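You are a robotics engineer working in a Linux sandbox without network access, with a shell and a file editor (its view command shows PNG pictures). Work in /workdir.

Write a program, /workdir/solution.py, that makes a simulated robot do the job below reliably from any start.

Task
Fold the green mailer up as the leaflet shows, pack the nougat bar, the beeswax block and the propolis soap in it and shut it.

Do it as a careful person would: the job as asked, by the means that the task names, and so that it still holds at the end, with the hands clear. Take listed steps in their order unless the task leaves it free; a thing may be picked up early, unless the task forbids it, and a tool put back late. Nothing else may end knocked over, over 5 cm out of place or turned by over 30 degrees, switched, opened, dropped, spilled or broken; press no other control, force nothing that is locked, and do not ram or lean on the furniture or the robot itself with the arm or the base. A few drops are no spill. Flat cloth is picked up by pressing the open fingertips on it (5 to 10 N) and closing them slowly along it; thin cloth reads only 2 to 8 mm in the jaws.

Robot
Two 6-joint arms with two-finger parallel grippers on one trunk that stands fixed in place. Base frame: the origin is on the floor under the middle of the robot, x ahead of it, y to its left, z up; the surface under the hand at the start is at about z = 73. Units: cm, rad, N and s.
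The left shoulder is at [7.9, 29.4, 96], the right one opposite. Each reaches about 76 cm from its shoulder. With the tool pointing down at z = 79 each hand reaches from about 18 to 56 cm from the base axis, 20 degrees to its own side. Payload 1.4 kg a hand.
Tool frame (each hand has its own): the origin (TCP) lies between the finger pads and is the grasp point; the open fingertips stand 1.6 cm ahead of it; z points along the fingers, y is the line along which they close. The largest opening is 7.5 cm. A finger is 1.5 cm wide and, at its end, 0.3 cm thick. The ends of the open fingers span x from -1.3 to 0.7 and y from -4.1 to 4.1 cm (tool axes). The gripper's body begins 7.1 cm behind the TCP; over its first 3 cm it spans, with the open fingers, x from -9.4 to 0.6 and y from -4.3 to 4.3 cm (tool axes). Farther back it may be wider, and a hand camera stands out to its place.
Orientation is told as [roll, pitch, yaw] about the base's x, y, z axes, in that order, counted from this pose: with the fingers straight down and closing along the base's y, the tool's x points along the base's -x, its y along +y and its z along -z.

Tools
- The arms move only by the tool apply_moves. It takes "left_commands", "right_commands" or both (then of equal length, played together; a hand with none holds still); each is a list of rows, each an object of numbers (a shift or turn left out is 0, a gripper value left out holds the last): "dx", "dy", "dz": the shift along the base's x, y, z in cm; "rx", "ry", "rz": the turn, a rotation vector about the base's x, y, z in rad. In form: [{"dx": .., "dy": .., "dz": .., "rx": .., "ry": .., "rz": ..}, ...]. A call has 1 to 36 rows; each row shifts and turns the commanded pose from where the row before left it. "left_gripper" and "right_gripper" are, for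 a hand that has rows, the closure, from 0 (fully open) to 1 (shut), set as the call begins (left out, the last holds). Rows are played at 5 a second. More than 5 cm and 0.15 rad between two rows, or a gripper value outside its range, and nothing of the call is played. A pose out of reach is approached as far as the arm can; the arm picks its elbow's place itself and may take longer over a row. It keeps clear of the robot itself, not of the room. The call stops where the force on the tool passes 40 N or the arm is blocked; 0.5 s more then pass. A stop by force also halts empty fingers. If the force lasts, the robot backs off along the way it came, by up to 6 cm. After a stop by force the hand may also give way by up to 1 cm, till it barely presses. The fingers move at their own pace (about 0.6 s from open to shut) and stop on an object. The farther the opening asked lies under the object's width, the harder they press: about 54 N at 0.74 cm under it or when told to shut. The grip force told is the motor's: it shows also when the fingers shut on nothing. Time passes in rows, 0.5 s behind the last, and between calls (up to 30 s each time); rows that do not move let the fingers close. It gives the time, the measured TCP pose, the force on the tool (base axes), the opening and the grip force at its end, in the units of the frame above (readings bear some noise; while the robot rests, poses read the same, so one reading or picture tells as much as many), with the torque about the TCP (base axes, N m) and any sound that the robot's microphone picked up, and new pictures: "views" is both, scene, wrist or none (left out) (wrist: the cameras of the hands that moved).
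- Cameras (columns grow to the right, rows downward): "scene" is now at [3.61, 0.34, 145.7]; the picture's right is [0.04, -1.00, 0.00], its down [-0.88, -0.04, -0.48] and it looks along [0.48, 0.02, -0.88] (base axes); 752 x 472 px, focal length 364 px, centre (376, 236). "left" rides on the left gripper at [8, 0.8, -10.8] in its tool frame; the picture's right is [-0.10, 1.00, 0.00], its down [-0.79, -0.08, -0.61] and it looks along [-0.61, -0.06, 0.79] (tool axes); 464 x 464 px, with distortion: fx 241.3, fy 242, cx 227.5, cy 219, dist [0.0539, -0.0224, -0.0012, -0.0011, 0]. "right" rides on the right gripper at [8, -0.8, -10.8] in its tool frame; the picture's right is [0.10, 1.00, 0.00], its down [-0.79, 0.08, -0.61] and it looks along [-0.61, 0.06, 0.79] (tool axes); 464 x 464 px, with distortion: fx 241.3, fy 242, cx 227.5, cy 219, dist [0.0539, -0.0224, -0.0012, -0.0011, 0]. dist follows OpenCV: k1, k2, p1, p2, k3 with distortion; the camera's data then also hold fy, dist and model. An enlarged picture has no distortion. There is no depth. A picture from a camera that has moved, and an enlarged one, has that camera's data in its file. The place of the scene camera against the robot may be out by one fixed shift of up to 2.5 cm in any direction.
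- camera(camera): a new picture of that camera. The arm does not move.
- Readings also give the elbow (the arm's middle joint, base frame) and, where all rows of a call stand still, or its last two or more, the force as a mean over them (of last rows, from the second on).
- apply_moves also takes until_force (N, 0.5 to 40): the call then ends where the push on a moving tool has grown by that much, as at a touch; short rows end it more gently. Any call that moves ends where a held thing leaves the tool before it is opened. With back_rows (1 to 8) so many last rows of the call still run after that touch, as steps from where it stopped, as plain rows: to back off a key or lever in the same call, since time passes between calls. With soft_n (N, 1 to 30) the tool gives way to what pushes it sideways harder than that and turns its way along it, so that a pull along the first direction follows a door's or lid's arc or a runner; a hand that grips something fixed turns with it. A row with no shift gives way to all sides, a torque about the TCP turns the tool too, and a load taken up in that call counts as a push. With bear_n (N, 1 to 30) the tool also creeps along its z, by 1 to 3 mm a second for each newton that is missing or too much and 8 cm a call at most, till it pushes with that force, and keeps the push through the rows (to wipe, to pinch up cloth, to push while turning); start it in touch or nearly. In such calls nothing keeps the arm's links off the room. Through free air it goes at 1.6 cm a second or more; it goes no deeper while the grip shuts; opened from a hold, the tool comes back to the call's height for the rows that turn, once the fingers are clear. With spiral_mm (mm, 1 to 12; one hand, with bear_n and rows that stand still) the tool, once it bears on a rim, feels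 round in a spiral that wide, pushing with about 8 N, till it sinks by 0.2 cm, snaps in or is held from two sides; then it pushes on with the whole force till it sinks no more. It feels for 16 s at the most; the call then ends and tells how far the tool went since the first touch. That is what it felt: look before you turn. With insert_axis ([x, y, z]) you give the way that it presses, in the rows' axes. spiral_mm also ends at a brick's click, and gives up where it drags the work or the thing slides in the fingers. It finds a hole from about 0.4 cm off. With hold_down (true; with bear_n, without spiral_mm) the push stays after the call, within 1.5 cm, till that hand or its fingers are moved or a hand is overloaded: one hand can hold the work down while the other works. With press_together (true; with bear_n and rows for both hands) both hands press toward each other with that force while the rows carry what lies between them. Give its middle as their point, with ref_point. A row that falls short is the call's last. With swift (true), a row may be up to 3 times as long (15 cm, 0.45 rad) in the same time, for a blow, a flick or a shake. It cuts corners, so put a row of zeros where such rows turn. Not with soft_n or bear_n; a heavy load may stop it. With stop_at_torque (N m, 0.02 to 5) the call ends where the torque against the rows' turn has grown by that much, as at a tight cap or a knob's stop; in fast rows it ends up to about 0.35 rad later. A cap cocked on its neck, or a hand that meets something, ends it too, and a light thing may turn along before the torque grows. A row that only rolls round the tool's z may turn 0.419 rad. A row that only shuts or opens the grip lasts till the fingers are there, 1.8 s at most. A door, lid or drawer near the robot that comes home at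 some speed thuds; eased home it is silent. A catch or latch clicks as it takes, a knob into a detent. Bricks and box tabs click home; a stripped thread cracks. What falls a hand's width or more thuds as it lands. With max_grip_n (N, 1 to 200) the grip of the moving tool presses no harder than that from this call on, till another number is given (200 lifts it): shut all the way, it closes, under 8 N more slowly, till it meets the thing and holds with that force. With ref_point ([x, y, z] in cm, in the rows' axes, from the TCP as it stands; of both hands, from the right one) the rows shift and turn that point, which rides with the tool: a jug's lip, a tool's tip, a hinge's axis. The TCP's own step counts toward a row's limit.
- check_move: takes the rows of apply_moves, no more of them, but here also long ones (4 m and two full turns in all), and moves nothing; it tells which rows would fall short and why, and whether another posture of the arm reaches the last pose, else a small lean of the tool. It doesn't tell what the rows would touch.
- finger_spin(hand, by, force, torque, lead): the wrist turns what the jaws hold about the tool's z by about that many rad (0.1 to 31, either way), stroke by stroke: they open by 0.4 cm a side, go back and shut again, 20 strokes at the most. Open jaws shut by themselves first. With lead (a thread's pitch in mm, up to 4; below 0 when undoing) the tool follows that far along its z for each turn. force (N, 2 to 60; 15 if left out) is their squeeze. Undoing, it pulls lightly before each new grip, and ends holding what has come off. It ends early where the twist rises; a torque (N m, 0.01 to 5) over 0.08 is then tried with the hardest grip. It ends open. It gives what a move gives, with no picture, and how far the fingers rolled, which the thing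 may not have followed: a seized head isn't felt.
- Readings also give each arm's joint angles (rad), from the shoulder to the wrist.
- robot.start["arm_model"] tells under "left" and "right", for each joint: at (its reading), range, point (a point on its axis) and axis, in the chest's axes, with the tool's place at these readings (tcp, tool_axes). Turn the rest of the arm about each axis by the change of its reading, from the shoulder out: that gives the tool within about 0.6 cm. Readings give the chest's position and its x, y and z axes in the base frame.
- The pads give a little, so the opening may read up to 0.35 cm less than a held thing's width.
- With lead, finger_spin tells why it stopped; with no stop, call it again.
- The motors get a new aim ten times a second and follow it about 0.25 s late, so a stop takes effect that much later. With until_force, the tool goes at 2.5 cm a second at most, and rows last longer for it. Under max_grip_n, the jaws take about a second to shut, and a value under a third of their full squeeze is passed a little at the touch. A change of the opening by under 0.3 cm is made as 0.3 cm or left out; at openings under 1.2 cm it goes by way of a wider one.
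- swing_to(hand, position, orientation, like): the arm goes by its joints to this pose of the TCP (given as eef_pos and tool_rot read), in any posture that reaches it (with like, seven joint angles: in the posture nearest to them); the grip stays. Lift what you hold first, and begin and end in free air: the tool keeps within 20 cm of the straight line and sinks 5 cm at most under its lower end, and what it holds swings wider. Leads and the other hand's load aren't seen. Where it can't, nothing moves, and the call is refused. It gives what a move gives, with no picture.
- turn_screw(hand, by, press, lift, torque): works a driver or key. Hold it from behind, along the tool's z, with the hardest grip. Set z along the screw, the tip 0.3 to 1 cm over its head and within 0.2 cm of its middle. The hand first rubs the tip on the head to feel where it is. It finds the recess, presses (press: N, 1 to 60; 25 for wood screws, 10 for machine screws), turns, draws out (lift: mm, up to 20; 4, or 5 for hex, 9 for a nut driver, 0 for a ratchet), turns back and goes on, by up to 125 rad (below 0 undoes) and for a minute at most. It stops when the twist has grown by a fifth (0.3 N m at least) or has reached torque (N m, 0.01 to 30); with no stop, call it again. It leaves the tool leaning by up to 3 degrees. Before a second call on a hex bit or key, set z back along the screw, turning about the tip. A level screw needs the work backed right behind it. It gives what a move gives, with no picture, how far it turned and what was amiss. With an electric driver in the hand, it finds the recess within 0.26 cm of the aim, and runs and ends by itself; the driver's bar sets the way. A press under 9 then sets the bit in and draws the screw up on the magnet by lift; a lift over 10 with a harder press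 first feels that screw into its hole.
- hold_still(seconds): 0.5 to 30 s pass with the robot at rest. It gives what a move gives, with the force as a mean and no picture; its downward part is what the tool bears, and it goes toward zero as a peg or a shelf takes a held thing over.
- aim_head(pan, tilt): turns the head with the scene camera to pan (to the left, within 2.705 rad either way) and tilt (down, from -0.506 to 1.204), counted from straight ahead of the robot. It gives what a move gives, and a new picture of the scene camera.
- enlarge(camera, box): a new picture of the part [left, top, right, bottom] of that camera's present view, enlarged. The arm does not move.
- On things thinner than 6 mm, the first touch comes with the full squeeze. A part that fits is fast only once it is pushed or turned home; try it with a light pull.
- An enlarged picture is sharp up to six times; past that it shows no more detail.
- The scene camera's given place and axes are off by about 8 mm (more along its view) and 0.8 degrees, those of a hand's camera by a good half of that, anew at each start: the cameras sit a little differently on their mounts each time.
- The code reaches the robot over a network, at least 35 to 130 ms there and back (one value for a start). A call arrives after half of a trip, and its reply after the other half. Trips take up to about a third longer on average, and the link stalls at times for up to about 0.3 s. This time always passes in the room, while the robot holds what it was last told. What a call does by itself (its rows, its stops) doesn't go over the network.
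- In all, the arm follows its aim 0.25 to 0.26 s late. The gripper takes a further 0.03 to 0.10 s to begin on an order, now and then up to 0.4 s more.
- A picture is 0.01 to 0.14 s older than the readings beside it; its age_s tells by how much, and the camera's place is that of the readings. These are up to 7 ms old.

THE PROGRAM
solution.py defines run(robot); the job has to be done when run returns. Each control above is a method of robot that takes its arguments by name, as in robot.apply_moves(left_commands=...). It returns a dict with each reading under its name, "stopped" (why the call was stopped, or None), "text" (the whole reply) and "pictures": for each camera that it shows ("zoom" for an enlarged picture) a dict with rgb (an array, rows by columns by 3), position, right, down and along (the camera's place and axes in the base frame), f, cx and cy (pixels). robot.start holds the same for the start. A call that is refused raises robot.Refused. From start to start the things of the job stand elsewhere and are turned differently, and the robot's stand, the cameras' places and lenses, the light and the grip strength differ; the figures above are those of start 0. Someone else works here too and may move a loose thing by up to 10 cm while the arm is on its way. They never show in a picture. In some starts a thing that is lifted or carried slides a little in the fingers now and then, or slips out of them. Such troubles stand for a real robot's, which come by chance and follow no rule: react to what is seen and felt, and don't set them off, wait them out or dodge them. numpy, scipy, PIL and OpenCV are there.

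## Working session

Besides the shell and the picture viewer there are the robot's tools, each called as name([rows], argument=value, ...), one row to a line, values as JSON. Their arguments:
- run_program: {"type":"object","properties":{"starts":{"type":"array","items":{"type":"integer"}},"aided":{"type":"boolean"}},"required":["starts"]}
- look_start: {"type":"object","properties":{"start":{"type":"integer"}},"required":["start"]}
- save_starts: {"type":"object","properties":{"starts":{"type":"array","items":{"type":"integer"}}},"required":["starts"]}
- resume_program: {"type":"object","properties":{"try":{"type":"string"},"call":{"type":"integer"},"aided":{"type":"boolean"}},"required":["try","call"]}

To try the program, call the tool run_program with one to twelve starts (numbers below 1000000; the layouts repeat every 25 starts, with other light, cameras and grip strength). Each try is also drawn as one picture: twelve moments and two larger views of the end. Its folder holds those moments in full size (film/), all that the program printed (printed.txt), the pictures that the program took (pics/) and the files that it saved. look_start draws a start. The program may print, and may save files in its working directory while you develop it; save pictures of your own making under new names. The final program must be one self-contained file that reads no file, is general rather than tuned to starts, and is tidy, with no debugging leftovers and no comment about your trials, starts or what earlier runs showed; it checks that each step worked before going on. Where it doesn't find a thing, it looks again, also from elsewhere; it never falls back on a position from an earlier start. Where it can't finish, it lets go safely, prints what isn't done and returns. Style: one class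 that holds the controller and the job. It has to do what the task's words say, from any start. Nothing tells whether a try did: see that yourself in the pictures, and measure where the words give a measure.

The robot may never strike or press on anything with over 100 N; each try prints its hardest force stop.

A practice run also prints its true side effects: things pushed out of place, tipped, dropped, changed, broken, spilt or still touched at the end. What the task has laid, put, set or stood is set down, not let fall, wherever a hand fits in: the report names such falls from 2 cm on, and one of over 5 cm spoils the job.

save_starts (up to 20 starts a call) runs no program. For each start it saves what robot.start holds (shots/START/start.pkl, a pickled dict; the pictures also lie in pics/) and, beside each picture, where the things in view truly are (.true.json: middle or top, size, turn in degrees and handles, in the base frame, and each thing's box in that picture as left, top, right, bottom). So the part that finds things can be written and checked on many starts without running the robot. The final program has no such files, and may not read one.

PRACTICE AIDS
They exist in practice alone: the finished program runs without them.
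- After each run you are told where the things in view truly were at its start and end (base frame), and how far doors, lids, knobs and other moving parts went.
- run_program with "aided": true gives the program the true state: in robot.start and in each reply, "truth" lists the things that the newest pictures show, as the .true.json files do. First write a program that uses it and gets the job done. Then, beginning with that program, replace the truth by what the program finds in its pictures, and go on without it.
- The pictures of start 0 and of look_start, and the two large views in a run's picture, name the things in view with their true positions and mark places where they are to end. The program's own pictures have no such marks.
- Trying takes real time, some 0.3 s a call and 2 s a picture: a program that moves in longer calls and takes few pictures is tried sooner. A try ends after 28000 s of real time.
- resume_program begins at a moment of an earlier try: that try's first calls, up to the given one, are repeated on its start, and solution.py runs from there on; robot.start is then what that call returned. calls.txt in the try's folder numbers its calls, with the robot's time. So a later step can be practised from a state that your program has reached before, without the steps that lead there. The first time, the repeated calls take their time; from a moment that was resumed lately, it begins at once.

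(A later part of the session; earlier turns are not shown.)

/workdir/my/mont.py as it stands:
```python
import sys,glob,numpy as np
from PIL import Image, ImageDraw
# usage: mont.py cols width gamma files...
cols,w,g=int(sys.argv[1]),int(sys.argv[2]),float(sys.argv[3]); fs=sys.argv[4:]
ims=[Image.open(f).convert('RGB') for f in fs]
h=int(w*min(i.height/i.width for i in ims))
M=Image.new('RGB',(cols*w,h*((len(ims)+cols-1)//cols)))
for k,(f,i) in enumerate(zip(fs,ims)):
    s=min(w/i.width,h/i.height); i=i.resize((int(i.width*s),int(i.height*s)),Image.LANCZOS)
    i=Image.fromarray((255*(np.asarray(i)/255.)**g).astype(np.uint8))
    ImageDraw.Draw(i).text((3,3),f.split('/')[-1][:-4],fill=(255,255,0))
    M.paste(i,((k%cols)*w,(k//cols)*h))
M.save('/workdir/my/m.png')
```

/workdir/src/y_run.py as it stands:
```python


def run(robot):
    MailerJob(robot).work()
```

```bash
cd /workdir; cat src/d_goods.py src/e_fold.py
```

```text
    # ---------------------------------------------------------- taking a good

    def locate_good(self, name):
        """Find a good from the head, or else with the hand cameras."""
        corner, extent = (14, -58), (58, 116)
        good = self.find_good(self.scene_view(), name, corner, extent)
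        if good is None:
            self.stand_aside()
            good = self.find_good(self.scene_view(), name, corner, extent)
        for x, u in ((30, 22), (46, 30)):
            for side in SIDES:
                if good is None:
                    self.swing({side: self.at(side, u, 0, 14, 10, 0, -10, frame=table_frame(x, 0, -90))})
                    good = self.find_good(self.hand_view(side)[0], name, corner, extent)
                    self.ready(side)
        if good is None:
            raise Failure(f"the {name} is not to be seen")
        self.goods[name] = good
        return good

    def grasp_pose(self, grasp, place, z=0.55, back=0.0):
        """The hand at a good's place (x, y, turn), drawn back along its fingers."""
        x, y, turn = place
        pose = self.at(grasp.side, -0.2, 0, z, grasp.pitch, grasp.roll, 0,
                       frame=table_frame(x, y, grasp.side * turn - 90))
        return pose._replace(place=pose.place + back * pose.axes[:, 2] / pose.axes[2, 2])

    def grasps(self, good, for_packing):
        """The ways in which a hand can take the good, the best first."""
        ways = []
        for side, quarter, pitch, roll in product(SIDES, range(4), (15, 25, 5, 35, 45, -10, -20), (0, -10, 10)):
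            width = good.size[0] if quarter % 2 else good.size[1]
            if width > 6 or for_packing and (quarter % 2 or roll or not 5 <= pitch <= 25):
                continue
            turn = wrap(side * (good.yaw + 90 * quarter + 90) + 90) - 90
            cost = (abs(pitch - 15) / 10 + abs(roll) / 2 + 4 * (quarter % 2) + abs(turn + 70) / 90
                    + max(0, side * good.y) / 2)
            ways.append((cost, Grasp(side, turn, pitch, roll, width)))
        for _, grasp in sorted(ways):
            if side_reaches := grasp.side * good.y < 14:
                poses = [self.grasp_pose(grasp, (good.x, good.y, grasp.turn), back=back) for back in (0, 5)]
                if side_reaches and self.room(grasp.side, poses) > 5:
                    yield grasp

    def approach(self, name, for_packing):
        """Bring an open hand over the good and make sure with its camera where the good lies."""
        for _ in range(4):
            good = self.goods[name]
            for grasp in islice(self.grasps(good, for_packing), 8):
                side, place = grasp.side, (good.x, good.y, grasp.turn)
                path = self.swing_path(side, self.grasp_pose(grasp, place, back=8))
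                if self.reachable({side: path + [self.grasp_pose(grasp, place)]}):
                    break
            else:
                return None
            self.move({side: path + [self.grasp_pose(grasp, place, back=5)]}, jaws=FULL_OPENING, grip=FULL_GRIP, step=4)
            view = self.hand_view(side)[0]
            seen = self.find_good(view, name, (good.x - 14, good.y - 14), (28, 28))
            if seen is not None:
                self.goods[name] = seen
                turned = wrap(seen.yaw - good.yaw, 180)
                if np.hypot(seen.x - good.x, seen.y - good.y) < 2.5 and abs(turned) < 10 and seen.size == good.size:
                    return grasp._replace(turn=grasp.turn + side * turned)
            self.move({side: self.grasp_pose(grasp, place, back=9)})
            self.ready(side)
            if seen is None:
                self.locate_good(name)
        raise Failure(f"the {name} is not where it was seen")

    def take(self, name, grasp):
        """Close the hand gently on the good and lift it a little."""
        side, good = grasp.side, self.goods[name]
        place = good.x, good.y, grasp.turn
        self.move({side: self.grasp_pose(grasp, place, back=2.5)}, jaws=min(FULL_OPENING, grasp.width + 2.6))
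        self.move({side: self.grasp_pose(grasp, place)}, step=1)
        self.set_jaws(side, 0, GENTLE_GRIP, rows=7)
        if abs(self.read(side, "width") - grasp.width) > 0.6:
            raise Failure(f"the {name} is not squarely in the jaws")
        self.move({side: self.grasp_pose(grasp, place, back=2.5)}, step=1.5, carrying=True)

    def carry_good(self, name, grasp, path, step=3.0):
        self.move({grasp.side: path}, step=step, carrying=True)
        if self.read(grasp.side, "width") < grasp.width - 0.7:
            raise Failure(f"the {name} has slipped from the fingers")

    # ---------------------------------------------------- clearing the table

    def swept_points(self):
        """Where the blank lies now and will pass on its way to the work place."""
        start = self.box_place()
        places = [start + (self.sideways_place() - start) * [min(1, 2 * share), min(1, 2 * share), share]
                  for share in np.linspace(0, 1, 7)]
        return np.vstack([self.edges({**self.box, **dict(zip(PLACE, place))}, self.chest)[0][::3, :2]
                          for place in places])

    def out_of_the_way(self, x, y, size):
        return abs(y) > 34 and np.linalg.norm(self.swept_points() - [x, y], axis=1).min() > size[0] / 2 + 2.5

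    def parking_path(self, name, grasp):
        """The way for a held good to free wood beside the work place."""
        good, side = self.goods[name], grasp.side
        start = np.array([good.x, good.y, grasp.turn])
        others = [other for key, other in self.goods.items() if key != name]
        spots = sorted(product(range(28, 50, 3), range(37, 50, 3)), key=lambda spot: abs(spot[0] - 40) + spot[1])
        for x, u in spots:
            y = -side * u
            crowded = any(np.hypot(x - other.x, y - other.y) < (good.size[0] + other.size[0]) / 2 + 3.5
                          for other in others)
            if crowded or x < self.home - 3 and x < self.table_edge + 5 or not self.out_of_the_way(x, y, good.size):
                continue
            for turn in (-75, -110, -40, -150):
                places = [start + ([x, y, turn] - start) * share for share in np.linspace(0, 1, 6)[1:]]
                path = [self.grasp_pose(grasp, place, back=2.5) for place in places]
                path.append(self.grasp_pose(grasp, places[-1], 0.65))
                if self.room(side, path) > 4:
                    return path, good._replace(x=x, y=y, yaw=good.yaw + side * (turn - grasp.turn))
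        raise Failure(f"there is no free place for the {name}")

    def park(self, name):
        """Lay the good beside the work place, where a hand can take it well."""
        grasp = self.approach(name, for_packing=False)
        if grasp is None:
            raise Failure(f"the {name} is out of reach")
        side = grasp.side
        path, parked = self.parking_path(name, grasp)
        self.take(name, grasp)
        self.carry_good(name, grasp, path[:-1])
        self.carry_good(name, grasp, path[-1:], step=0.8)
        self.goods[name] = parked
        self.set_jaws(side, min(FULL_OPENING, grasp.width + 2))
        self.withdraw(side, 8)
        self.ready(side)

    def clear_table(self):
        for name in GOODS:
            self.locate_good(name)

        def well_placed(name):
            good = self.goods[name]
            return self.out_of_the_way(good.x, good.y, good.size) and any(self.grasps(good, for_packing=True))

        for name in sorted(GOODS, key=lambda name: -abs(self.goods[name].y)):
            self.repeat(lambda: self.park(name), lambda: well_placed(name), lambda: self.locate_good(name), tries=5)

    # ------------------------------------------------- moving the flat blank

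    def box_place(self):
        return np.array([self.box[key] for key in PLACE])

    def sideways_place(self):
        """The place at which the front wall faces one hand and the lid the other."""
        return np.array([self.home, 0, self.box["yaw"] - wrap(self.box["yaw"], 180)])

    def drag_poses(self, side, frames, away, cam):
        """A fingertip's way down onto the blank and along with it, led by the friction."""
        spots = np.array([self.point(side * 6.5, 0, 0, frame) for frame in frames])
        poses = [self.at(side, 6.5, 0, z, 20, away, cam, frame=frames[0]) for z in (5, 1.2)]
        for frame, heading in zip(frames, [np.zeros(3), *np.diff(spots, axis=0)]):
            pull = frame.axes.T @ heading * [side, 1, 0] / max(np.linalg.norm(heading), 0.2)
            poses.append(self.at(side, 6.5, 0, 0.1, 20, away, cam, push=7 * (0.8 * pull - UP), frame=frame))
        return poses

    def drag_paths(self, start, end):
        """Paths on which two fingertips slide the blank from one place to the other."""
        shares, turn = np.linspace(0, 1, 9), end[2] - start[2]
        ring = np.array([(cos(angle), sin(angle), 0) for angle in range(0, 360, 45)]) * 1.2
        across = 6.5 * rotation(UP * (-90 - turn / 2 - start[2]) * RAD)[:, 0]
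        middles = [np.array([u, v, 0.0]) for u, v in product(range(-12, 13, 2), range(-4, 17, 2))]
        middles = [middle for middle in middles
                   if (self.panel_under(np.r_[middle + across + ring, middle - across + ring]) >= 0).all()]

        def frames(middle):
            return [table_frame(*self.point(*middle, table_frame(*(start + (end - start) * share)))[:2],
                                turn * (share - 0.5) - 90) for share in shares]

        def cost(middle):
            return (max(np.linalg.norm(frame.origin[:2] - [40, 0]) for frame in frames(middle)[::8])
                    + 0.3 * np.linalg.norm(middle - [0, 2, 0]))

        for middle in sorted(middles, key=cost)[:6]:
            way, paths = frames(middle), {}
            for side in SIDES:
                first, last = (self.point(side * 6.5, 0, 0, frame)[0] for frame in way[::8])
                trailing = np.clip(1.5 * (last - first) - 8, -18, 5)
                for away in (trailing, trailing - 10, trailing - 20):
                    poses = self.drag_poses(side, way, away, -45 if min(first, last) < 33 else -80)
                    if self.room(side, [poses[0], poses[2], poses[-1]]) > 4:
                        paths[side] = poses
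                        break
            if len(paths) == 2 and self.reachable(
                    {side: self.swing_path(side, poses[0]) + poses[2::2] for side, poses in paths.items()}):
                return paths
        return None

    def drag_blank(self):
        """One stroke toward the sideways place."""
        start = self.box_place()
        way = self.sideways_place() - start
        way[2] /= max(1, np.ceil(abs(way[2]) / 48))
        paths = self.drag_paths(start, start + way) or self.drag_paths(start, start + way / 2)
        if paths is None:
            raise Failure("the blank is out of reach")
        self.swing({side: poses[0] for side, poses in paths.items()}, jaws=0, grip=FULL_GRIP)
        self.check_place(1.5)
        self.move({side: poses[1] for side, poses in paths.items()})
        self.move({side: poses[2] for side, poses in paths.items()}, step=0.6)
        self.touches += [(side, self.joints(side)) for side in SIDES]
        self.move({side: poses[3:] for side, poses in paths.items()}, step=1.2)
        for _ in range(2):
            lags = {side: (poses[-1].place - self.true_pose(side).place) * [1, 1, 0] for side, poses in paths.items()}
            self.move({side: self.aim[side]._replace(place=self.aim[side].place + lag) for side, lag in lags.items()},
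                      step=0.8)
        self.lift_off(*SIDES)
        self.ready(*SIDES)
        self.look()

    def lies_sideways(self):
        off = self.sideways_place() - self.box_place()
        return abs(off[0]) < 1.2 and abs(off[1]) < 2 and abs(off[2]) < 6

    def lay_sideways(self):
        self.repeat(self.drag_blank, self.lies_sideways, self.look, tries=8)
        self.front_side = RIGHT if abs(wrap(self.box["yaw"])) < 90 else LEFT
        self.look()

    # ---------------------------------------------------- front and back wall

    def press_down(self, side, u, out, push):
        """Hold the card down with the closed fingertips."""
        self.go(side, (u, FOLD_LINE, 3.5, out), (u, FOLD_LINE, 1.2, out), jaws=0)
        self.go(side, (u, FOLD_LINE, 0.1, out, 0, -90, 0, (0, 0, -3)), step=0.7)
        self.go(side, (u, FOLD_LINE, 0.1, out, 0, -90, 0, push), step=1)

    def lift_off(self, *sides):
        """Take the load off the fingertips, then raise them."""
        rest = {side: self.true_pose(side) for side in sides}
        self.move({side: [pose._replace(place=pose.place + UP * z) for z in (0.3, 3.5)]
                   for side, pose in rest.items()}, step=1.2)

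    @staticmethod
    def behind_wall(angle, radius, out, stiffness=0):
        """The waypoint of a fingertip that folds the wall on its side of the sideways blank."""
        force, bearing = stiffness * (0.47 * angle + 5) * RAD / radius, min(angle, 140)
        return (HALF_DEPTH + radius * cos(angle) + 0.15 * sin(angle), FOLD_LINE,
                0.08 + radius * sin(angle) - 0.15 * cos(angle), out, 0, -90, 0,
                (-force * sin(bearing), 0, force * cos(bearing)))

    def lift_front_edge(self, depth):
        """Push a finger pad against the front edge and raise it, so that the back crease keeps a bend."""
        side = self.front_side

        def pad(u, v, z, force=0.0, angle=0):
            return u, FOLD_LINE + v, z, 8.5, 0, -90, -1.5, (-force * cos(angle), 0, -force * sin(angle))

        def lifted(angle, force=7.5, radius=14.05):
            return pad(radius * cos(angle) - HALF_DEPTH, 0, radius * sin(angle), force, angle * 0.6)

        self.go(side, pad(10.3, 1, 3), pad(10.3, 1, 1.4), jaws=3)
        self.go(side, pad(10.3, 1, -depth), pad(9.4, -0.6, -depth, 2.5), pad(9.4, 0.4, -depth, 5),
                pad(9.4, 0, -depth, 7.5), step=0.6)
        self.go(side, pad(9.4, 0, 0.7, 7.5), rows=8)
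        self.go(side, lifted(10), step=0.6)
        self.go(side, lifted(20), lifted(32), lifted(44), step=1.2)
        u, _, z = self.tip(side)
        if np.hypot(u + 1.5 + HALF_DEPTH, z) < 13:
            self.go(side, pad(11, 0, 8))
            return False
        self.go(side, lifted(30), lifted(20, 5), lifted(18, 0, 16.5), step=1.5)
        return True

    def fold_front_wall(self):
        hand, holder = self.front_side, -self.front_side
        self.swing({holder: self.at(holder, 8, FOLD_LINE, 7, 20)}, jaws=0, grip=FULL_GRIP)
        self.press_down(holder, 7, 20, (-3, 0, -18))
        self.check_place(1.5)
        self.swing({hand: self.at(hand, 11, FOLD_LINE, 6, 8)})
        for depth in (0.2, 0.4, 0.05):
            if self.lift_front_edge(depth):
                break
        self.go(hand, (11, FOLD_LINE, 2, 55), (7.3, FOLD_LINE, 1, 55), jaws=0)
        self.lift_off(holder)
        self.press_down(holder, 0, 25, (-5, 0, -20))
        for angles in ((45, 70, 90), (110, 128), (142,), (152,)):
            self.go(hand, *(self.behind_wall(angle, 3.6, np.interp(angle, (45, 110), (55, 40)), 12)
                            for angle in angles), step=1)
        self.go(hand, *(self.behind_wall(angle, radius, 40)
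                        for angle, radius in ((130, 3.6), (100, 3.6), (70, 4), (55, 6), (60, 9))), step=1.5)
        self.ready(hand)
        self.look({"front": (0, 90), "back": (0, 30)}, front=70, back=14)
        self.lift_off(holder)
        self.go(holder, (12, FOLD_LINE, 9, 35), (25, FOLD_LINE, 9, 45))

    def fold_back_wall(self):
        hand, holder = -self.front_side, self.front_side
        self.swing({hand: self.at(hand, 26, FOLD_LINE, 9, 55), holder: self.at(holder, 6, FOLD_LINE, 10, 25)},
                   jaws=0, grip=FULL_GRIP)
        self.go(holder, (2, FOLD_LINE, 7, 25))
        self.press_down(holder, 0, 25, (-3, 0, -14))
        self.check_place(1.5, {"back": (0, 60)})
        self.go(hand, (25, FOLD_LINE, 2.6, 60), (17.5, FOLD_LINE, 2.4, 60))
        for arc in (((35, 12.5), (55, 12), (60, 8), (68, 4.2)), ((90, 3.7), (110, 3.7), (128, 3.7)),
                    ((142, 3.7),), ((152, 3.7),)):
            self.go(hand, *(self.behind_wall(angle, radius, np.interp(angle, (70, 110), (60, 48)), 16)
                            for angle, radius in arc), step=1.5)
        self.go(hand, *(self.behind_wall(angle, radius, 50)
                        for angle, radius in ((130, 3.7), (100, 3.7), (70, 4), (45, 5), (25, 9))), step=1.5)
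        self.go(hand, (20, FOLD_LINE, 6, 40), (28, FOLD_LINE, 12, 20))
        self.lift_off(holder)
        self.go(holder, (3, FOLD_LINE, 9, 25), (16, FOLD_LINE, 12, 20))
        self.look({"back": (0, 90), "lid": (-45, 10), "front": (40, 90)}, back=68, lid=-18)

    def carry_box(self, side, grip, goal):
        """Take the box by its front wall at the waypoint `grip` and set it down at the goal."""
        start, (u, v, z, *slant) = self.box_place(), grip
        goal = start + wrap(goal - start)

        def poses(share, lift=0.0):
            x, y, yaw = start + (goal - start) * share
            return self.at(side, u, v, z + lift, *slant, frame=table_frame(x, y, yaw - 90 * self.front_side))

        def above(pose, z):
            return pose._replace(place=pose.place + z * pose.axes[:, 2] / pose.axes[2, 2])

        self.swing({side: above(poses(0), 8)}, jaws=3, grip=FULL_GRIP)
        self.move({side: [above(poses(0), 5), poses(0)]})
        self.set_jaws(side, 0, 30, rows=4)
        self.move({side: [poses(share, 0.3) for share in np.linspace(0, 1, 9)[1:]] + [poses(1)]}, carrying=True)
        self.set_jaws(side, 2.5)
        self.move({side: above(poses(1), 8)})
        self.box.update(zip(PLACE, goal))

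    def turn_box(self):
        """One stroke that turns the front wall toward the robot."""
        side, (_, _, yaw) = self.front_side, self.box_place()
        first_half = abs(wrap(yaw + 90)) > 55
        grip = (5.25, -1, 1.8, 18, 0, -90) if first_half else (5.25, 3, 1.8, 18, 0, 90)
        self.carry_box(side, grip, np.array([self.home, 0, 35 * side * first_half - 90]))
        self.go(side, (12, 0, 12, 18, 0, -20 if first_half else 70))
        self.look()

    def face_front(self):
        self.repeat(self.turn_box, lambda: abs(wrap(self.box["yaw"] + 90)) < 8, self.look, tries=4)
        self.ready(*SIDES)
        self.front_side = 0
        self.look({"front": (40, 90), "back": (40, 90), "lid": (-45, 10)})

    # ---------------------------------------------------- ears and side walls

    @staticmethod
    def on_front_wall(angle, radius=1.6):
        """The waypoint of a hand that holds the front wall from above."""
        return 3.6 + (radius - 1.6) * 0.62, -HALF_DEPTH - radius * cos(angle), 0.08 + radius * sin(angle), 32, angle - 90, 0

    def take_front_wall(self, side):
        angle = self.box["front"]
        self.swing({side: self.at(side, *self.on_front_wall(angle, 11))}, jaws=3, grip=FULL_GRIP)
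        self.go(side, self.on_front_wall(angle, 6), self.on_front_wall(angle))
        self.set_jaws(side, 0, rows=4)
        self.go(side, self.on_front_wall(HELD_WALL), rows=2)
        self.check_place(1.5, front=HELD_WALL)

    def leave_front_wall(self, side):
        self.set_jaws(side, 3)
        self.go(side, self.on_front_wall(HELD_WALL, 10))

    def fold_ear(self, side, end):
        """Sweep the front (-1) or back (+1) ear inward with the closed fingers."""
        wall = self.box["back" if end > 0 else "front"]

        def behind(angle, radius=3.1):
            depth = radius * sin(angle) - 0.35 * cos(angle)
            return (8 + radius * cos(angle) + 0.35 * sin(angle), end * (HALF_DEPTH + 1.8 * cos(wall) - depth * sin(wall)),
                    0.08 + 1.8 * sin(wall) + depth * cos(wall), 50, 0, 0)

        self.swing({side: self.at(side, 16, end * 7, 8, 50, 0, 0)}, jaws=0)
        self.go(side, (14, end * 7, 2, 50, 0, 0), behind(-15))
        self.go(side, *map(behind, (30, 60, 90, 115, 135, 150)), step=1.3)
        self.go(side, behind(120), behind(85, 3.3), behind(55, 4), (14, end * 2, 5, 50, 0, 0), step=1.5)

    def fold_ears(self, side):
        ears = {end: f"{HAND[side]} {name} ear" for end, name in ((-1, "front"), (1, "back"))}
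        for _ in range(3):
            unfolded = [end for end, ear in ears.items() if self.box[ear] < 52]
            if not unfolded:
                return
            for end in unfolded:
                self.fold_ear(side, end)
            self.go(side, (20, 0, 8, 50, 0, -20))
            self.look({"back": (45, 90), **dict.fromkeys(ears.values(), (0, 100))}, **dict.fromkeys(ears.values(), 70))
        if min(self.box[ear] for ear in ears.values()) < 45:
            raise Failure(f"the {HAND[side]} ears do not stay in")

    def raise_side(self, side):
        """Tilt the box by its front wall, get the fingers under the side wall and crease it."""
        v, outer, level = -1.8, f"{HAND[side]} outer", self.at(-side, *self.on_front_wall(HELD_WALL))
        tilted = swung(level, self.point(-side * 8.32, 0, 0), self.frame.axes[:, 1], -side * 8)
        for _ in range(3):
            self.swing({side: self.at(side, 21, v, 7, 60)}, jaws=0)
            self.move({-side: tilted})
            self.go(side, (21, v, 4, 60), (20, v, 1.5, 60), (16, v, 1.5, 60))
            self.move({-side: level, side: self.at(side, 15, v, 3.6, 60)}, rows=3)
            self.go(side, (12, v, 6.4, 60), (8.3, v, 7.5, 50), step=1.5)
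            self.go(side, (13, v, 6.4, 60), (18, v, 4.5, 60), (20, v, 6, 55), (23, v, 11, 40))
            self.look({outer: (0, 90)}, **{outer: 40})
            if self.box[outer] > 20:
                return
        raise Failure(f"the {HAND[side]} side wall does not stay raised")

    def fold_ears_and_sides(self):
        for side, ears, wall in ((RIGHT, True, False), (LEFT, True, True), (RIGHT, False, True)):
            self.take_front_wall(-side)
            if ears:
                self.fold_ears(side)
            if wall:
                self.raise_side(side)
            self.leave_front_wall(-side)
            self.ready(*SIDES)
            self.look({"front": (45, 90), "back": (45, 90)})

    def right_wall(self, side, end):
        """Take the front (-1) or back (+1) ear and push it down, which sets its wall upright."""
        def on_ear(wall, force=0):
            return (8, end * (HALF_DEPTH + 1.6 * cos(wall) - 3 * sin(wall)), 0.15 + 1.6 * sin(wall) + 3 * cos(wall),
                    0, end * (90 - wall) - 21, -90, 0, (0, 0, -force))

        grip = _, v, z, _, away, *_ = on_ear(self.box["back" if end > 0 else "front"])
        self.go(side, (8.8, v + 4 * np.tan(away * RAD), 7, 3, away), (8.5, v, z, 0, away), jaws=4, grip=FULL_GRIP)
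        self.go(side, grip, jaws=0, rows=4)
        self.go(side, on_ear(78, 6), on_ear(90, 10), on_ear(95, 12), rows=3)

    def leave_wall(self, side, away=-23):
        """Open the jaws round a side wall or its ears and draw them off upward."""
        _, v, z = self.tip(side)
        self.go(side, (8, v, z, 0, away), rows=2)
        self.set_jaws(side, 4)
        self.go(side, (8.5, v - 0.42 * (7 - z), 7, 4, -23))

    def square_walls(self, side):
        """Set both walls upright by one pair of ears, while the other hand pinches the other pair."""
        holder = -side
        self.take_front_wall(holder)
        self.swing({side: self.at(side, 12, 1, 10, 10)})
        self.right_wall(side, 1)
        self.set_jaws(holder, 3)
        self.go(holder, self.on_front_wall(HELD_WALL, 9), (13, -2, 10, 15, -30, -60), (9, 0.6, 7, 0, -45),
                (9, 1.6, 4, 0, -45), (8.8, 1.6, 0.8, 0, -45), jaws=5)
        self.go(holder, (8, 1.6, 0.7, 0, -45), jaws=0.7, rows=4)
        self.go(holder, (8, 0.4, 0.7, 0, -35), rows=3)
        self.set_jaws(holder, 0)
        self.set_jaws(holder, 0, 24, rows=2)
        self.leave_wall(side)
        self.box["front"] = 71
        self.right_wall(side, -1)
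        self.set_jaws(holder, 0)
        self.leave_wall(side)
        self.go(side, (14, -1, 11, 25, -10), (21, 0, 10, 45))
        self.look({"front": (55, 100), "back": (55, 100)}, front=90, back=88,
                  **{f"{HAND[holder]} {name} ear": 90 for name in ("front", "back")})

    def roll_side(self, side):
        """Stand the side wall up, roll its inner part over the ears and push its tab home."""
        def jaws_at(outer, inner, away):
            du, dz = np.subtract(inner, outer)
            opening = np.hypot(du, dz)
            self.go(side, (outer[0], 0, outer[1], np.arctan2(dz, -du) / RAD, away, -90, -opening / 2),
                    jaws=opening, rows=4)

        self.go(side, (21, 0, 10, 45), (20.5, 0, 2.5, 60), (15.5, 0, 2.2, 60), (12, 0, 6.4, 60), (8.5, 0, 7.5, 50), jaws=0)
        for fingers in (((11.5, 3.6), (7.5, 8), 0), ((8.7, 2.4), (5, 6.8), 0), ((8.6, 2.2), (4.7, 4.9), -11),
                        ((8.6, 1.9), (5.1, 2.9), -22), ((8.6, 1.3), (4.9, 1.5), -22), ((8.55, 1.2), (5.6, 1.2), -22)):
            jaws_at(*fingers)
        self.box.update({f"{HAND[side]} {name}": 90 for name in ("front ear", "back ear", "outer", "top", "inner")})
        self.heard.clear()
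        for squeeze, lowest in ((16, 0), (22, -0.3), (28, -0.4)):
            self.go(side, (7.95, 0, 1.7, 0, -22), jaws=0, grip=FULL_GRIP, rows=4)
            self.set_jaws(side, 0, squeeze, rows=2)
            for z in (1, 0.5, lowest):
                self.go(side, (7.9, 0, z, 0, -22), rows=3)
            self.go(side, (7.9, 0, self.tip(side)[2], 0, -22), rows=2)
            if any("click" in sound for sound in self.heard):
                return True
            self.set_jaws(side, 1.8)
            self.go(side, (7.9, 0, 1.7, 0, -22))
        return False

    def lock_sides(self):
        self.square_walls(RIGHT)
        if min(self.box["front"], self.box["back"]) < 80:
            raise Failure("the walls do not stand upright")
        if not self.roll_side(RIGHT):
            raise Failure("the right side wall did not click")
        _, v, _ = self.tip(LEFT)
        self.set_jaws(LEFT, 4)
        self.go(LEFT, (8.5, v - 1, 7, 0, -35), (14, -1, 11, 25, -10))
        self.go(LEFT, (21, 0, 10, 45))
        self.look()
        if not self.roll_side(LEFT):
            raise Failure("the left side wall did not click")
        for side in SIDES:
            self.leave_wall(side)
            self.go(side, (14, -1, 11, 25, -10))
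        self.ready(*SIDES)
        self.look({"lid": (-45, 20)}, front=90, back=90)
```

```bash
cd /workdir; cat src/f_shut.py; cat my/build.py
```

```text
    # ---------------------------------------------------------------- packing

    def in_box(self, name):
        """The good's place (u, v, turn) on the box's floor, or None."""
        good = self.find_good(self.mailer_view(), name, self.frame.origin[:2] - [5, 8], (10, 16), 0.5)
        if good is None:
            return None
        u, v, _ = self.frame.axes.T @ ([good.x, good.y, TABLE] - self.frame.origin)
        return (u, v, wrap(good.yaw - self.box["yaw"], 180)) if abs(u) < 7 and abs(v) < 4 else None

    def nudge_back(self, side):
        """Spread the jaws in front of the bar, which slides it to the back wall."""
        self.go(side, (0.5, -2, 3.2, 15, 0, 0), jaws=1)
        self.go(side, (0, -2, 0.9, 15, 0, 0))
        self.go(side, (0, -0.7, 0.9, 15, 0, 0), jaws=4.4, rows=4)
        self.set_jaws(side, 3)

    def pack(self, name):
        self.locate_good(name)
        grasp = self.approach(name, for_packing=True)
        if grasp is None:
            self.park(name)
            grasp = self.approach(name, for_packing=True)
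        if grasp is None:
            raise Failure(f"the {name} cannot be taken well")
        side, good, is_bar = grasp.side, self.goods[name], not self.packed
        taken = [np.sign(u) for u, _, _ in list(self.packed.values())[1:]]
        u, v = (0, 1) if is_bar else (3.4 * side * (-taken[0] if taken else side), -1)

        def over(u, v, z):
            x, y, _ = self.point(side * u, v, 0)
            return np.array([x, y, side * wrap(self.box["yaw"] + 90)]), z

        start, (beside, _) = np.array([good.x, good.y, grasp.turn]), over(19, v - 1, 0)
        way = [(start + (beside - start) * share, 3) for share in (0.25, 0.5, 0.75, 1)]
        way += [over(15, v - 1, 6.8), over(u, v, 6.8), over(u, v, 2)]
        self.take(name, grasp)
        self.carry_good(name, grasp, [self.grasp_pose(grasp, *spot) for spot in way])
        self.carry_good(name, grasp, self.grasp_pose(grasp, *over(u, v, 0.85)), step=0.6)
        self.set_jaws(side, grasp.width + 0.5)
        self.withdraw(side, 2.4)
        if is_bar:
            self.nudge_back(side)
        self.go(side, (u + 1, -1, 8, 15, 0, 0), (18, -3, 12, 25, 0, -20))
        self.ready(side)
        self.look()
        place = self.in_box(name)
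        if place is not None:
            self.packed[name] = place

    def pack_goods(self):
        for name in GOODS:
            self.repeat(lambda: self.pack(name), lambda: name in self.packed, self.look, tries=4)
            self.todo.remove(f"pack the {name}")

    # ---------------------------------------------------------------- the lid

    def lid_frame(self, lid, flap=None):
        """A frame on the lid's hinge with z along the lid, or the like on the flap's hinge."""
        origin, axes = self.point(0, HALF_DEPTH, WALL_HEIGHT), self.frame.axes @ rotation([lid * RAD, 0, 0])
        if flap is None:
            return Frame(origin, axes)
        return Frame(origin + LID_LENGTH * axes[:, 2], axes @ rotation([flap * RAD, 0, 0]))

    def on_wing(self, side, lid, wing, out, reach, height, back=0):
        """The pose of jaws round a wing, `reach` from its crease and `height` up the lid."""
        frame = self.lid_frame(lid)
        pose = self.at(side, WING_HINGE + reach + back * sin(out), 0, height + back * cos(out), out, 0, 0, frame=frame)
        return swung(pose, self.point(side * WING_HINGE, 0, 0, frame), frame.axes[:, 2], -side * wing)

    def crease_lid(self):
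        """Fold both wings and the flap far in, each while the other hand holds the lid by a wing."""
        def holding(side, lid, wing, back=0):
            return self.on_wing(side, lid, wing, 70, 1.5, 5.2, back)

        def folding(side, lid, wing, off=0):
            return self.on_wing(side, lid, wing, 38, 2 + off, 5)

        def on_flap(lid, flap, back=0, u=3.5):
            return self.at(LEFT, u + back * sin(50), 0, 1.8 + back * cos(50), 50, 0, 0, frame=self.lid_frame(lid, flap))

        def overfold(side):
            self.move({side: [folding(side, -8, wing) for wing in (0, 30, 60, 90, 120, 143)]})
            self.move({side: [folding(side, -8, wing) for wing in (120, 95, 68)]})

        lid = self.box["lid"]
        self.swing({LEFT: holding(LEFT, lid, 0, 8), RIGHT: folding(RIGHT, lid, 0, 8)}, jaws=4, grip=FULL_GRIP)
        self.move({LEFT: holding(LEFT, lid, 0), RIGHT: folding(RIGHT, lid, 0)})
        self.move({LEFT: holding(LEFT, lid, 0), RIGHT: folding(RIGHT, lid, 0)}, jaws=0, rows=4)
        self.move({LEFT: holding(LEFT, -8, 0), RIGHT: folding(RIGHT, -8, 0)})
        overfold(RIGHT)
        self.set_jaws(RIGHT, 2)
        self.move({RIGHT: holding(RIGHT, -8, 68)})
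        self.set_jaws(RIGHT, 0)
        self.move({RIGHT: holding(RIGHT, -8, 55)})
        self.set_jaws(LEFT, 2)
        self.move({LEFT: folding(LEFT, -8, 0)})
        self.set_jaws(LEFT, 0)
        overfold(LEFT)
        self.set_jaws(LEFT, 2.5)
        self.move({LEFT: [folding(LEFT, -8, 68, 5), folding(LEFT, -8, 30, 7), on_flap(-8, 0, u=14), on_flap(-8, 0, u=9)]})
        self.move({LEFT: on_flap(-8, 0)}, jaws=4)
        self.set_jaws(LEFT, 0, rows=4)
        for stages in (((-15, 20, 55), (-25, 50, 55), (-32, 80, 55), (-35, 103, 55)),
                       ((-25, 80, 55), (-10, 55, 60), (0, 52, 68))):
            self.move({RIGHT: [holding(RIGHT, lid, wing) for lid, _, wing in stages],
                       LEFT: [on_flap(lid, flap) for lid, flap, _ in stages]})
        self.move({RIGHT: holding(RIGHT, 0, 68), LEFT: on_flap(0, 52)}, jaws=2.5, rows=3)
        self.move({RIGHT: holding(RIGHT, 0, 68, 6), LEFT: on_flap(0, 52, 7)})
        self.move({side: self.at(side, 17, -2, 12, 25, -10) for side in SIDES}, jaws=0)
        wings = [f"{hand} wing" for hand in HAND.values()]
        self.look({"lid": (-40, 30), "flap": (0, 90), **dict.fromkeys(wings, (0, 100))},
                  lid=-12, flap=50, **dict.fromkeys(wings, 68))

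    @staticmethod
    def lid_profile(lid, flap):
        """In the (v, z) plane: the flap's hinge, and the directions along and out of the lid and the flap."""
        along, outward = (np.array([(-sin(a), cos(a)) for a in (lid, lid + flap)]),
                          np.array([(cos(a), sin(a)) for a in (lid, lid + flap)]))
        return np.array([HALF_DEPTH, WALL_HEIGHT]) + LID_LENGTH * along[0], along, outward

    def paddle(self, side, lid, reach, u, off=0.0):
        """The pose of open jaws with the lower finger against a wing and the upper one on the flap."""
        hinge, along, outward = self.lid_profile(lid, 55)
        v, z = hinge + reach * along[1] + (0.4 + off) * outward[1]
        pose = self.at(side, u - 5.6 * cos(50), v, z, 50, 0, -90, 2.8)
        return swung(pose, self.point(0, v, z), self.frame.axes[:, 0], 0.65 * lid)

    def lower_lid(self):
        """Both hands squeeze the wings in and bring the lid down till the wings are inside the walls."""
        def both(*stages, **options):
            self.move({side: [self.paddle(side, *stage) for stage in stages] for side in SIDES}, **options)

        lid = self.box["lid"]
        both((lid, 3, 16, 1.2), (lid, 3, 10.5, 1.2), jaws=5.6)
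        both((lid, 3, 8, 1), (lid, 3, 6.6, 0.5), step=0.7)
        both((max(lid, -3), 3, 6.6), (max(lid, 6), 2.9, 6.6), step=0.7)
        both((18, 2.5, 6.6), (30, 2.1, 6.6), step=0.7)
        both((44, 1.9, 6.7), (58, 1.7, 7.2), step=0.7)
        self.move({RIGHT: [self.paddle(RIGHT, 58, 1.4, 8, 1), self.paddle(RIGHT, 58, 1.4, 14, 2),
                           self.at(RIGHT, 12, -2, 14, 35, -5, -50)]}, step=1.5)
        self.look(lid=51, flap=62, **{f"{hand} wing": 95 for hand in HAND.values()})

    def wedge(self, lid, flap, gap, effort=0.7, down=1, bias=(0, 0), lift=0.0):
        """Poses and opening for the right jaws astride the flap's crease and the left hand as a backstop."""
        hinge, along, outward = self.lid_profile(lid, flap)
        front = hinge + 2.9 * along[1] + 0.1 * outward[1]
        span = hinge - 3.6 * along[0] + (0.3 + gap) * outward[0] - front
        opening = np.linalg.norm(span)
        force = -effort * 24 * RAD * min(flap - 50, 0.47 * flap + 5) / 2.9 * outward[1] - down * outward[0] + bias
        return {RIGHT: self.at(RIGHT, 1.5, front[0], front[1] + lift, 22, -np.arctan2(span[1], span[0]) / RAD, 0,
                               opening / 2, (0, *force)),
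                LEFT: self.at(LEFT, -0.5, 5.25, 4, 55, 5, push=(0, -0.85 * max(force[0], 0), 0))}, {RIGHT: opening}

    def tuck_flap(self):
        """Bend the flap in behind the front wall while the lid goes down."""
        poses, jaws = self.wedge(51, 66, 1, effort=0, lift=3.5)
        self.move({RIGHT: [self.at(RIGHT, 10, -3, 14, 28, -10, -10), poses[RIGHT]]}, jaws=jaws)
        poses, jaws = self.wedge(51, 68, 1)
        self.move({RIGHT: poses[RIGHT]}, step=1)
        self.move({LEFT: [self.paddle(LEFT, 58, 1.7, 8, 1), self.paddle(LEFT, 58, 1.7, 14, 2), self.at(LEFT, 13, 7, 8, 55)]})
        self.go(LEFT, (9, 7.5, 5, 55, 5), (-0.5, 6.5, 4, 55, 5), jaws=0)
        self.move(poses, jaws=jaws, step=1)
        bias = np.zeros(2)
        for lid, flap, gap, down in ((54, 85, 0.2, 1), (55, 102, 0, 1), (56, 113, -0.2, 1), (61, 114, -0.5, 2),
                                     (66, 112, -0.6, 3), (70, 110, -0.6, 3)):
            poses, jaws = self.wedge(lid, flap, gap, down=down, bias=bias)
            self.move(poses, jaws=jaws, rows=4)
            bias = bias - 2 * (self.frame.axes.T @ (self.true_pose(RIGHT).place - poses[RIGHT].place))[1:]
        poses, jaws = self.wedge(72, 92, -0.6, effort=0, down=3)
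        self.move(poses, jaws=jaws, rows=4)
        self.move({RIGHT: self.at(RIGHT, 1.5, -6, 7, 22, -25, 0, 3), LEFT: self.at(LEFT, -0.5, 6.5, 4, 55, 5)},
                  jaws={RIGHT: 6}, step=1)
        self.move({RIGHT: self.at(RIGHT, 2, -6.5, 11, 22, -18, 0, 3), LEFT: self.at(LEFT, 14, 7, 8, 55)})
        self.move({RIGHT: self.at(RIGHT, 15, -2, 14, 45, -10, -30), LEFT: self.at(LEFT, 20, 2, 12, 40)})
        self.look({"lid": (0, 90), "flap": (40, 110)}, lid=72, flap=100)

    def press_lid(self):
        slant = 20, -10, -30
        self.go(RIGHT, (2, -3, 12, *slant), (0, -3, 8, *slant), jaws=0)
        self.go(RIGHT, (0, -3.2, 5.3, *slant), (0, -3.2, 4.6, *slant), step=0.7)
        self.go(RIGHT, (0, -3, 8, *slant), (15, -2, 12, 45, -10))
        self.ready(*SIDES)
        self.look({"lid": (0, 92)}, lid=90, flap=90)

    def shut_lid(self):
        self.lower_lid()
        self.tuck_flap()
        self.press_lid()

    # ---------------------------------------------------------------- the job

    def check_place(self, limit, ranges=None, **expected):
        """Look again, and fail if the mailer is no longer where the hands expect it."""
        before = self.box_place()
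        self.look(ranges, **expected)
        shift = wrap(self.box_place() - before)
        if np.hypot(*shift[:2]) + abs(shift[2]) / 6 > limit:
            raise Failure("the mailer has moved")

    def withdraw(self, side, distance):
        """Draw the hand back along its fingers."""
        pose = self.aim[side]
        self.move({side: Pose(pose.place - distance * pose.axes[:, 2], pose.axes)})

    def let_go(self):
        """Open the jaws and take both hands up and aside."""
        for side in sorted(SIDES, key=lambda side: -self.tip(side)[2]):
            self.aim[side] = self.true_pose(side)
            for step in (lambda: self.set_jaws(side, min(FULL_OPENING, self.read(side, "width") + 2.5)),
                         lambda: self.withdraw(side, np.clip(11 - self.tip(side)[2], 0.1, 9)),
                         lambda: self.ready(side)):
                try:
                    step()
                except (Failure, self.robot.Refused) as trouble:
                    print(f"while letting go: {trouble}")

    def repeat(self, step, done, look_again, tries=3):
        """Do a step until its check holds; after trouble, let go and look again."""
        for _ in range(tries):
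            if done():
                return
            try:
                step()
            except Failure as trouble:
                print(f"trying again: {trouble}")
                self.let_go()
                look_again()
        if not done():
            raise Failure("a step did not work after several tries")

    def survey(self):
        self.stand_aside()
        self.reading = self.robot.aim_head(pan=0, tilt=1.07)
        self.find_mailer()
        self.table_edge = np.vstack(self.outlines(self.box))[:, 0].min()
        self.home = np.clip(self.table_edge + 7.5, 38.5, 41.5)
        self.calibrate(STATIONS[:6])

    def recalibrate(self):
        self.calibrate(STATIONS[6:])

    def fold_front(self):
        self.repeat(self.fold_front_wall, lambda: self.box["front"] > 50, self.look)

    def fold_back(self):
        self.repeat(self.fold_back_wall, lambda: self.box["back"] > 50, self.look)

    def stages(self):
        return [self.survey, self.clear_table, self.lay_sideways, self.recalibrate, self.fold_front, self.fold_back,
                self.face_front, self.fold_ears_and_sides, self.lock_sides, self.pack_goods, self.crease_lid,
                self.shut_lid]

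    def work(self):
        try:
            for stage in self.stages():
                stage()
        except (Failure, self.robot.Refused) as trouble:
            print(f"stopped: {trouble}; not done: {', '.join(self.todo)}")
            self.let_go()
"""build.py [final] [from=RUN:stage] [stop=stage] [trace=a,b] [truth=front,back] [halt=1] [save=1]"""
import sys,glob,py_compile
o=dict(a.split('=') if '=' in a else (a,'1') for a in sys.argv[1:])
src=''.join(open(f).read() for f in sorted(glob.glob('/workdir/src/[a-h]_*.py')))
open('/tmp/m.py','w').write(src)
if 'final' in o: src+=open('/workdir/src/y_run.py').read()
else:
    state=fr=None
    if 'from' in o:
        run,fr=o['from'].split(':'); f=glob.glob(f'/workdir/runs/{run}*/state_{fr}_*.txt')[0]; state=open(f).read(); print('resume',f.split('/')[3],'call',f.split('_')[-1][:-4])
    L=lambda k:[x.replace('_',' ') if k=='truth' else x for x in o.get(k,'').split(',') if x]
    src+=f"\n\nFROM={fr!r}; STOP={o.get('stop')!r}; TRACE={L('trace')!r}; TRUTH={L('truth')!r}; HALT={'halt' in o}; SAVE={'save' in o}\n"+open('/workdir/src/x_dev.py').read()+(open('/workdir/my/exp.py').read() if 'exp' in o else '')+f"STATE={state!r}\n"
open('/workdir/solution.py','w').write(src); py_compile.compile('/workdir/solution.py',doraise=True)
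```

```bash
cd /workdir; python my/build.py from=090:pack_goods halt stop=shut_lid; ls runs | tail -5
```

```text
resume 090_start40 call 336
086_start40
087_start40
088_start40
089_start40
090_start40
```

resume_program(try="090_start40", call=336, aided=true)

```text
start 40: the program ran to its end; ended at 500 s after 63 calls; force stops 0; side effects: none; picture: runs/091_start40/film.png
truly, at the start (base frame, cm): green mailer middle [45.6, -4.2, 73.1], turned -12.0 degrees; nougat bar middle [41.9, 25.3, 73.8], turned 0.0 degrees; green mailer inside top [45.6, -3.8, 73.3], turned -12.0 degrees; beeswax block middle [56.5, 21.8, 73.8], turned 171.0 degrees; propolis soap middle [33.4, -20.3, 73.9], turned -162.0 degrees; green mailer left front ear middle [34.4, -8.9, 73.1], turned to -0.0 degrees (shut 90.0, open 0.0); green mailer left inner wall middle [29.7, -0.9, 73.1], turned to 0.0 degrees (shut 90.0, open 0.0); green mailer left wall top middle [32.3, -1.5, 73.1], turned to -0.0 degrees (shut 90.0, open 0.0); green mailer left outer wall middle [35.0, -2.0, 73.1], turned to -0.0 degrees (shut 90.0, open 0.0); green mailer left back ear middle [37.2, 4.6, 73.1], turned to 0.0 degrees (shut 90.0, open 0.0); green mailer front wall middle [44.1, -11.0, 73.1], turned to 0.0 degrees (shut 90.0, open 0.0); green mailer back wall middle [47.0, 2.8, 73.1], turned to -0.0 degrees (shut 90.0, open 0.0); green mailer left lid wing middle [39.7, 11.4, 73.1], turned to 0.0 degrees (shut 90.0, open 0.0); green mailer right front ear middle [53.9, -12.9, 73.1], turned to -0.0 degrees (shut 90.0, open 0.0); green mailer lid middle [48.4, 9.5, 73.1], turned to -0.0 degrees (shut 90.0, open 0.0); green mailer right outer wall middle [56.1, -6.3, 73.1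], turned to -0.0 degrees (shut 90.0, open 0.0)
truly, at the end (base frame, cm): green mailer middle [38.7, 0.7, 73.1], turned -89.0 degrees; nougat bar middle [41.7, 0.3, 74.1], turned -90.0 degrees; green mailer inside top [39.1, 0.7, 73.3], turned -89.0 degrees; beeswax block middle [37.4, 4.1, 74.1], turned 91.0 degrees; propolis soap middle [39.5, -36.2, 73.9], turned -164.0 degrees; green mailer left lid wing middle [44.7, 9.7, 82.3], turned to -1.5 degrees (shut 90.0, open 0.0); green mailer right lid wing middle [45.0, -8.1, 82.3], turned to -1.5 degrees (shut 90.0, open 0.0); green mailer left wall top middle [38.5, 8.7, 78.0], turned to 87.4 degrees (shut 90.0, open 0.0); green mailer right wall top middle [38.8, -7.3, 78.0], turned to 80.8 degrees (shut 90.0, open 0.0); green mailer left outer wall middle [38.5, 9.1, 75.6], turned to 89.4 degrees (shut 90.0, open 0.0); green mailer right outer wall middle [38.9, -7.7, 75.6], turned to 89.5 degrees (shut 90.0, open 0.0); green mailer left inner wall middle [38.5, 8.3, 75.7], turned to 91.8 degrees (shut 90.0, open 0.0); green mailer right inner wall middle [38.8, -6.9, 75.7], turned to 98.2 degrees (shut 90.0, open 0.0); green mailer left back ear middle [41.2, 8.8, 75.4], turned to 89.3 degrees (shut 90.0, open 0.0); green mailer lid middle [44.8, 0.8, 82.2], turned to -17.3 degrees (shut 90.0, open 0.0); green mailer tuck flap middle [46.8, 0.8, 88.4], turned to 1.3 degrees (shut 90.0, open 0.0)
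truly, parts that move: green mailer left front ear turns from 90 (shut) to 0 (open) degrees: -0 at the start, -0 to 90.2 on the way, 89.3 at the end; green mailer left inner wall turns from 90 (shut) to 0 (open) degrees: 0 at the start, 0 to 111.4 on the way, 91.8 at the end; green mailer left wall top turns from 90 (shut) to 0 (open) degrees: -0 at the start, -0 to 99.1 on the way, 87.4 at the end; green mailer left outer wall turns from 90 (shut) to 0 (open) degrees: -0 at the start, -0 to 90.5 on the way, 89.4 at the end; green mailer left back ear turns from 90 (shut) to 0 (open) degrees: 0 at the start, 0 to 90.3 on the way, 89.3 at the end; green mailer front wall turns from 90 (shut) to 0 (open) degrees: 0 at the start, 0 to 92.5 on the way, 89.2 at the end; green mailer back wall turns from 90 (shut) to 0 (open) degrees: -0 at the start, -0 to 89.2 on the way, 89.2 at the end; green mailer left lid wing turns from 90 (shut) to 0 (open) degrees: 0 at the start, -4.9 to 0.2 on the way, -1.5 at the end
trying again: the propolis soap is not where it was seen
```

```bash
cd /workdir; cut -c1-200 runs/091*/log.txt | head -40; ls runs/091*/pics | tail -20
```

```text
== pack_goods call 336 t 0
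 G337 locate_good:812 nou [40.4,37.1,165.0]  d[1.2,-0.3,0.0] 
 G340 approach:864 nou [40.0,36.9,165.0]  d[0.8,-0.5,0.0] 
 L355 pack:1356 [39.4,0.1,-89.4] 0.98 d[0.7,-0.6,-0.4] Rt(90/81) Ri(90/98)
 G356 in_box:1315 nou [42.7,-0.3,89.0]  d[0.9,-0.6,-1.0] 
 G357 locate_good:812 bee None  [39.2,49.3,73.8] 
 G359 locate_good:815 bee [40.5,49.1,164.0]  d[1.3,-0.2,-1.0] 
 G362 approach:864 bee [40.2,48.7,165.0]  d[1.0,-0.6,0.0] 
 L373 pack:1356 [39.4,0.2,-89.3] 0.93 d[0.7,-0.5,-0.3] Rt(90/81)
 G374 in_box:1315 bee [38.2,3.6,90.0] EDGE d[0.8,-0.5,-1.0] 
 G375 locate_good:812 pro [39.5,-36.8,15.0] EDGE d[0.0,-0.6,-1.0] 
 G378 approach:864 pro None  [39.5,-36.2,73.9] 
 G381 locate_good:812 pro [39.4,-36.7,20.0] EDGE d[-0.1,-0.5,4.0] 
 G384 approach:864 pro [39.6,-36.9,15.0]  d[0.1,-0.7,-1.0] 
 G389 approach:864 pro None  [39.5,-36.2,73.9] 
 G392 locate_good:812 pro [39.4,-36.7,20.0] EDGE d[-0.1,-0.5,4.0] 
 G395 approach:864 pro [39.6,-36.9,14.0]  d[0.1,-0.7,-2.0] 
 LET GO 397 Failure('the propolis soap is not where it was seen')
d[0.7,-0.5,-0.3] Rt(90/81) Ri(90/98)
END 398 499.9 3
F=89 L=-17 T=1 Lo=89 Lt=87 Li=92 Lw=-2 Ro=90 Rt=81 Ri=98 Rw=-2
423_zoom.json
423_zoom.png
424_scene.json
424_scene.png
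427_right.json
427_right.png
430_scene.json
430_scene.png
433_right.json
433_right.png
438_right.json
438_right.png
441_scene.json
441_scene.png
444_right.json
444_right.png
447_zoom.json
447_zoom.png
448_scene.json
448_scene.png
```

```bash
cd /workdir; python my/mont.py 3 460 1 runs/091*/pics/{424_scene,427_right,433_right,438_right,423_zoom,447_zoom}.png
```

```text
(no output)
```

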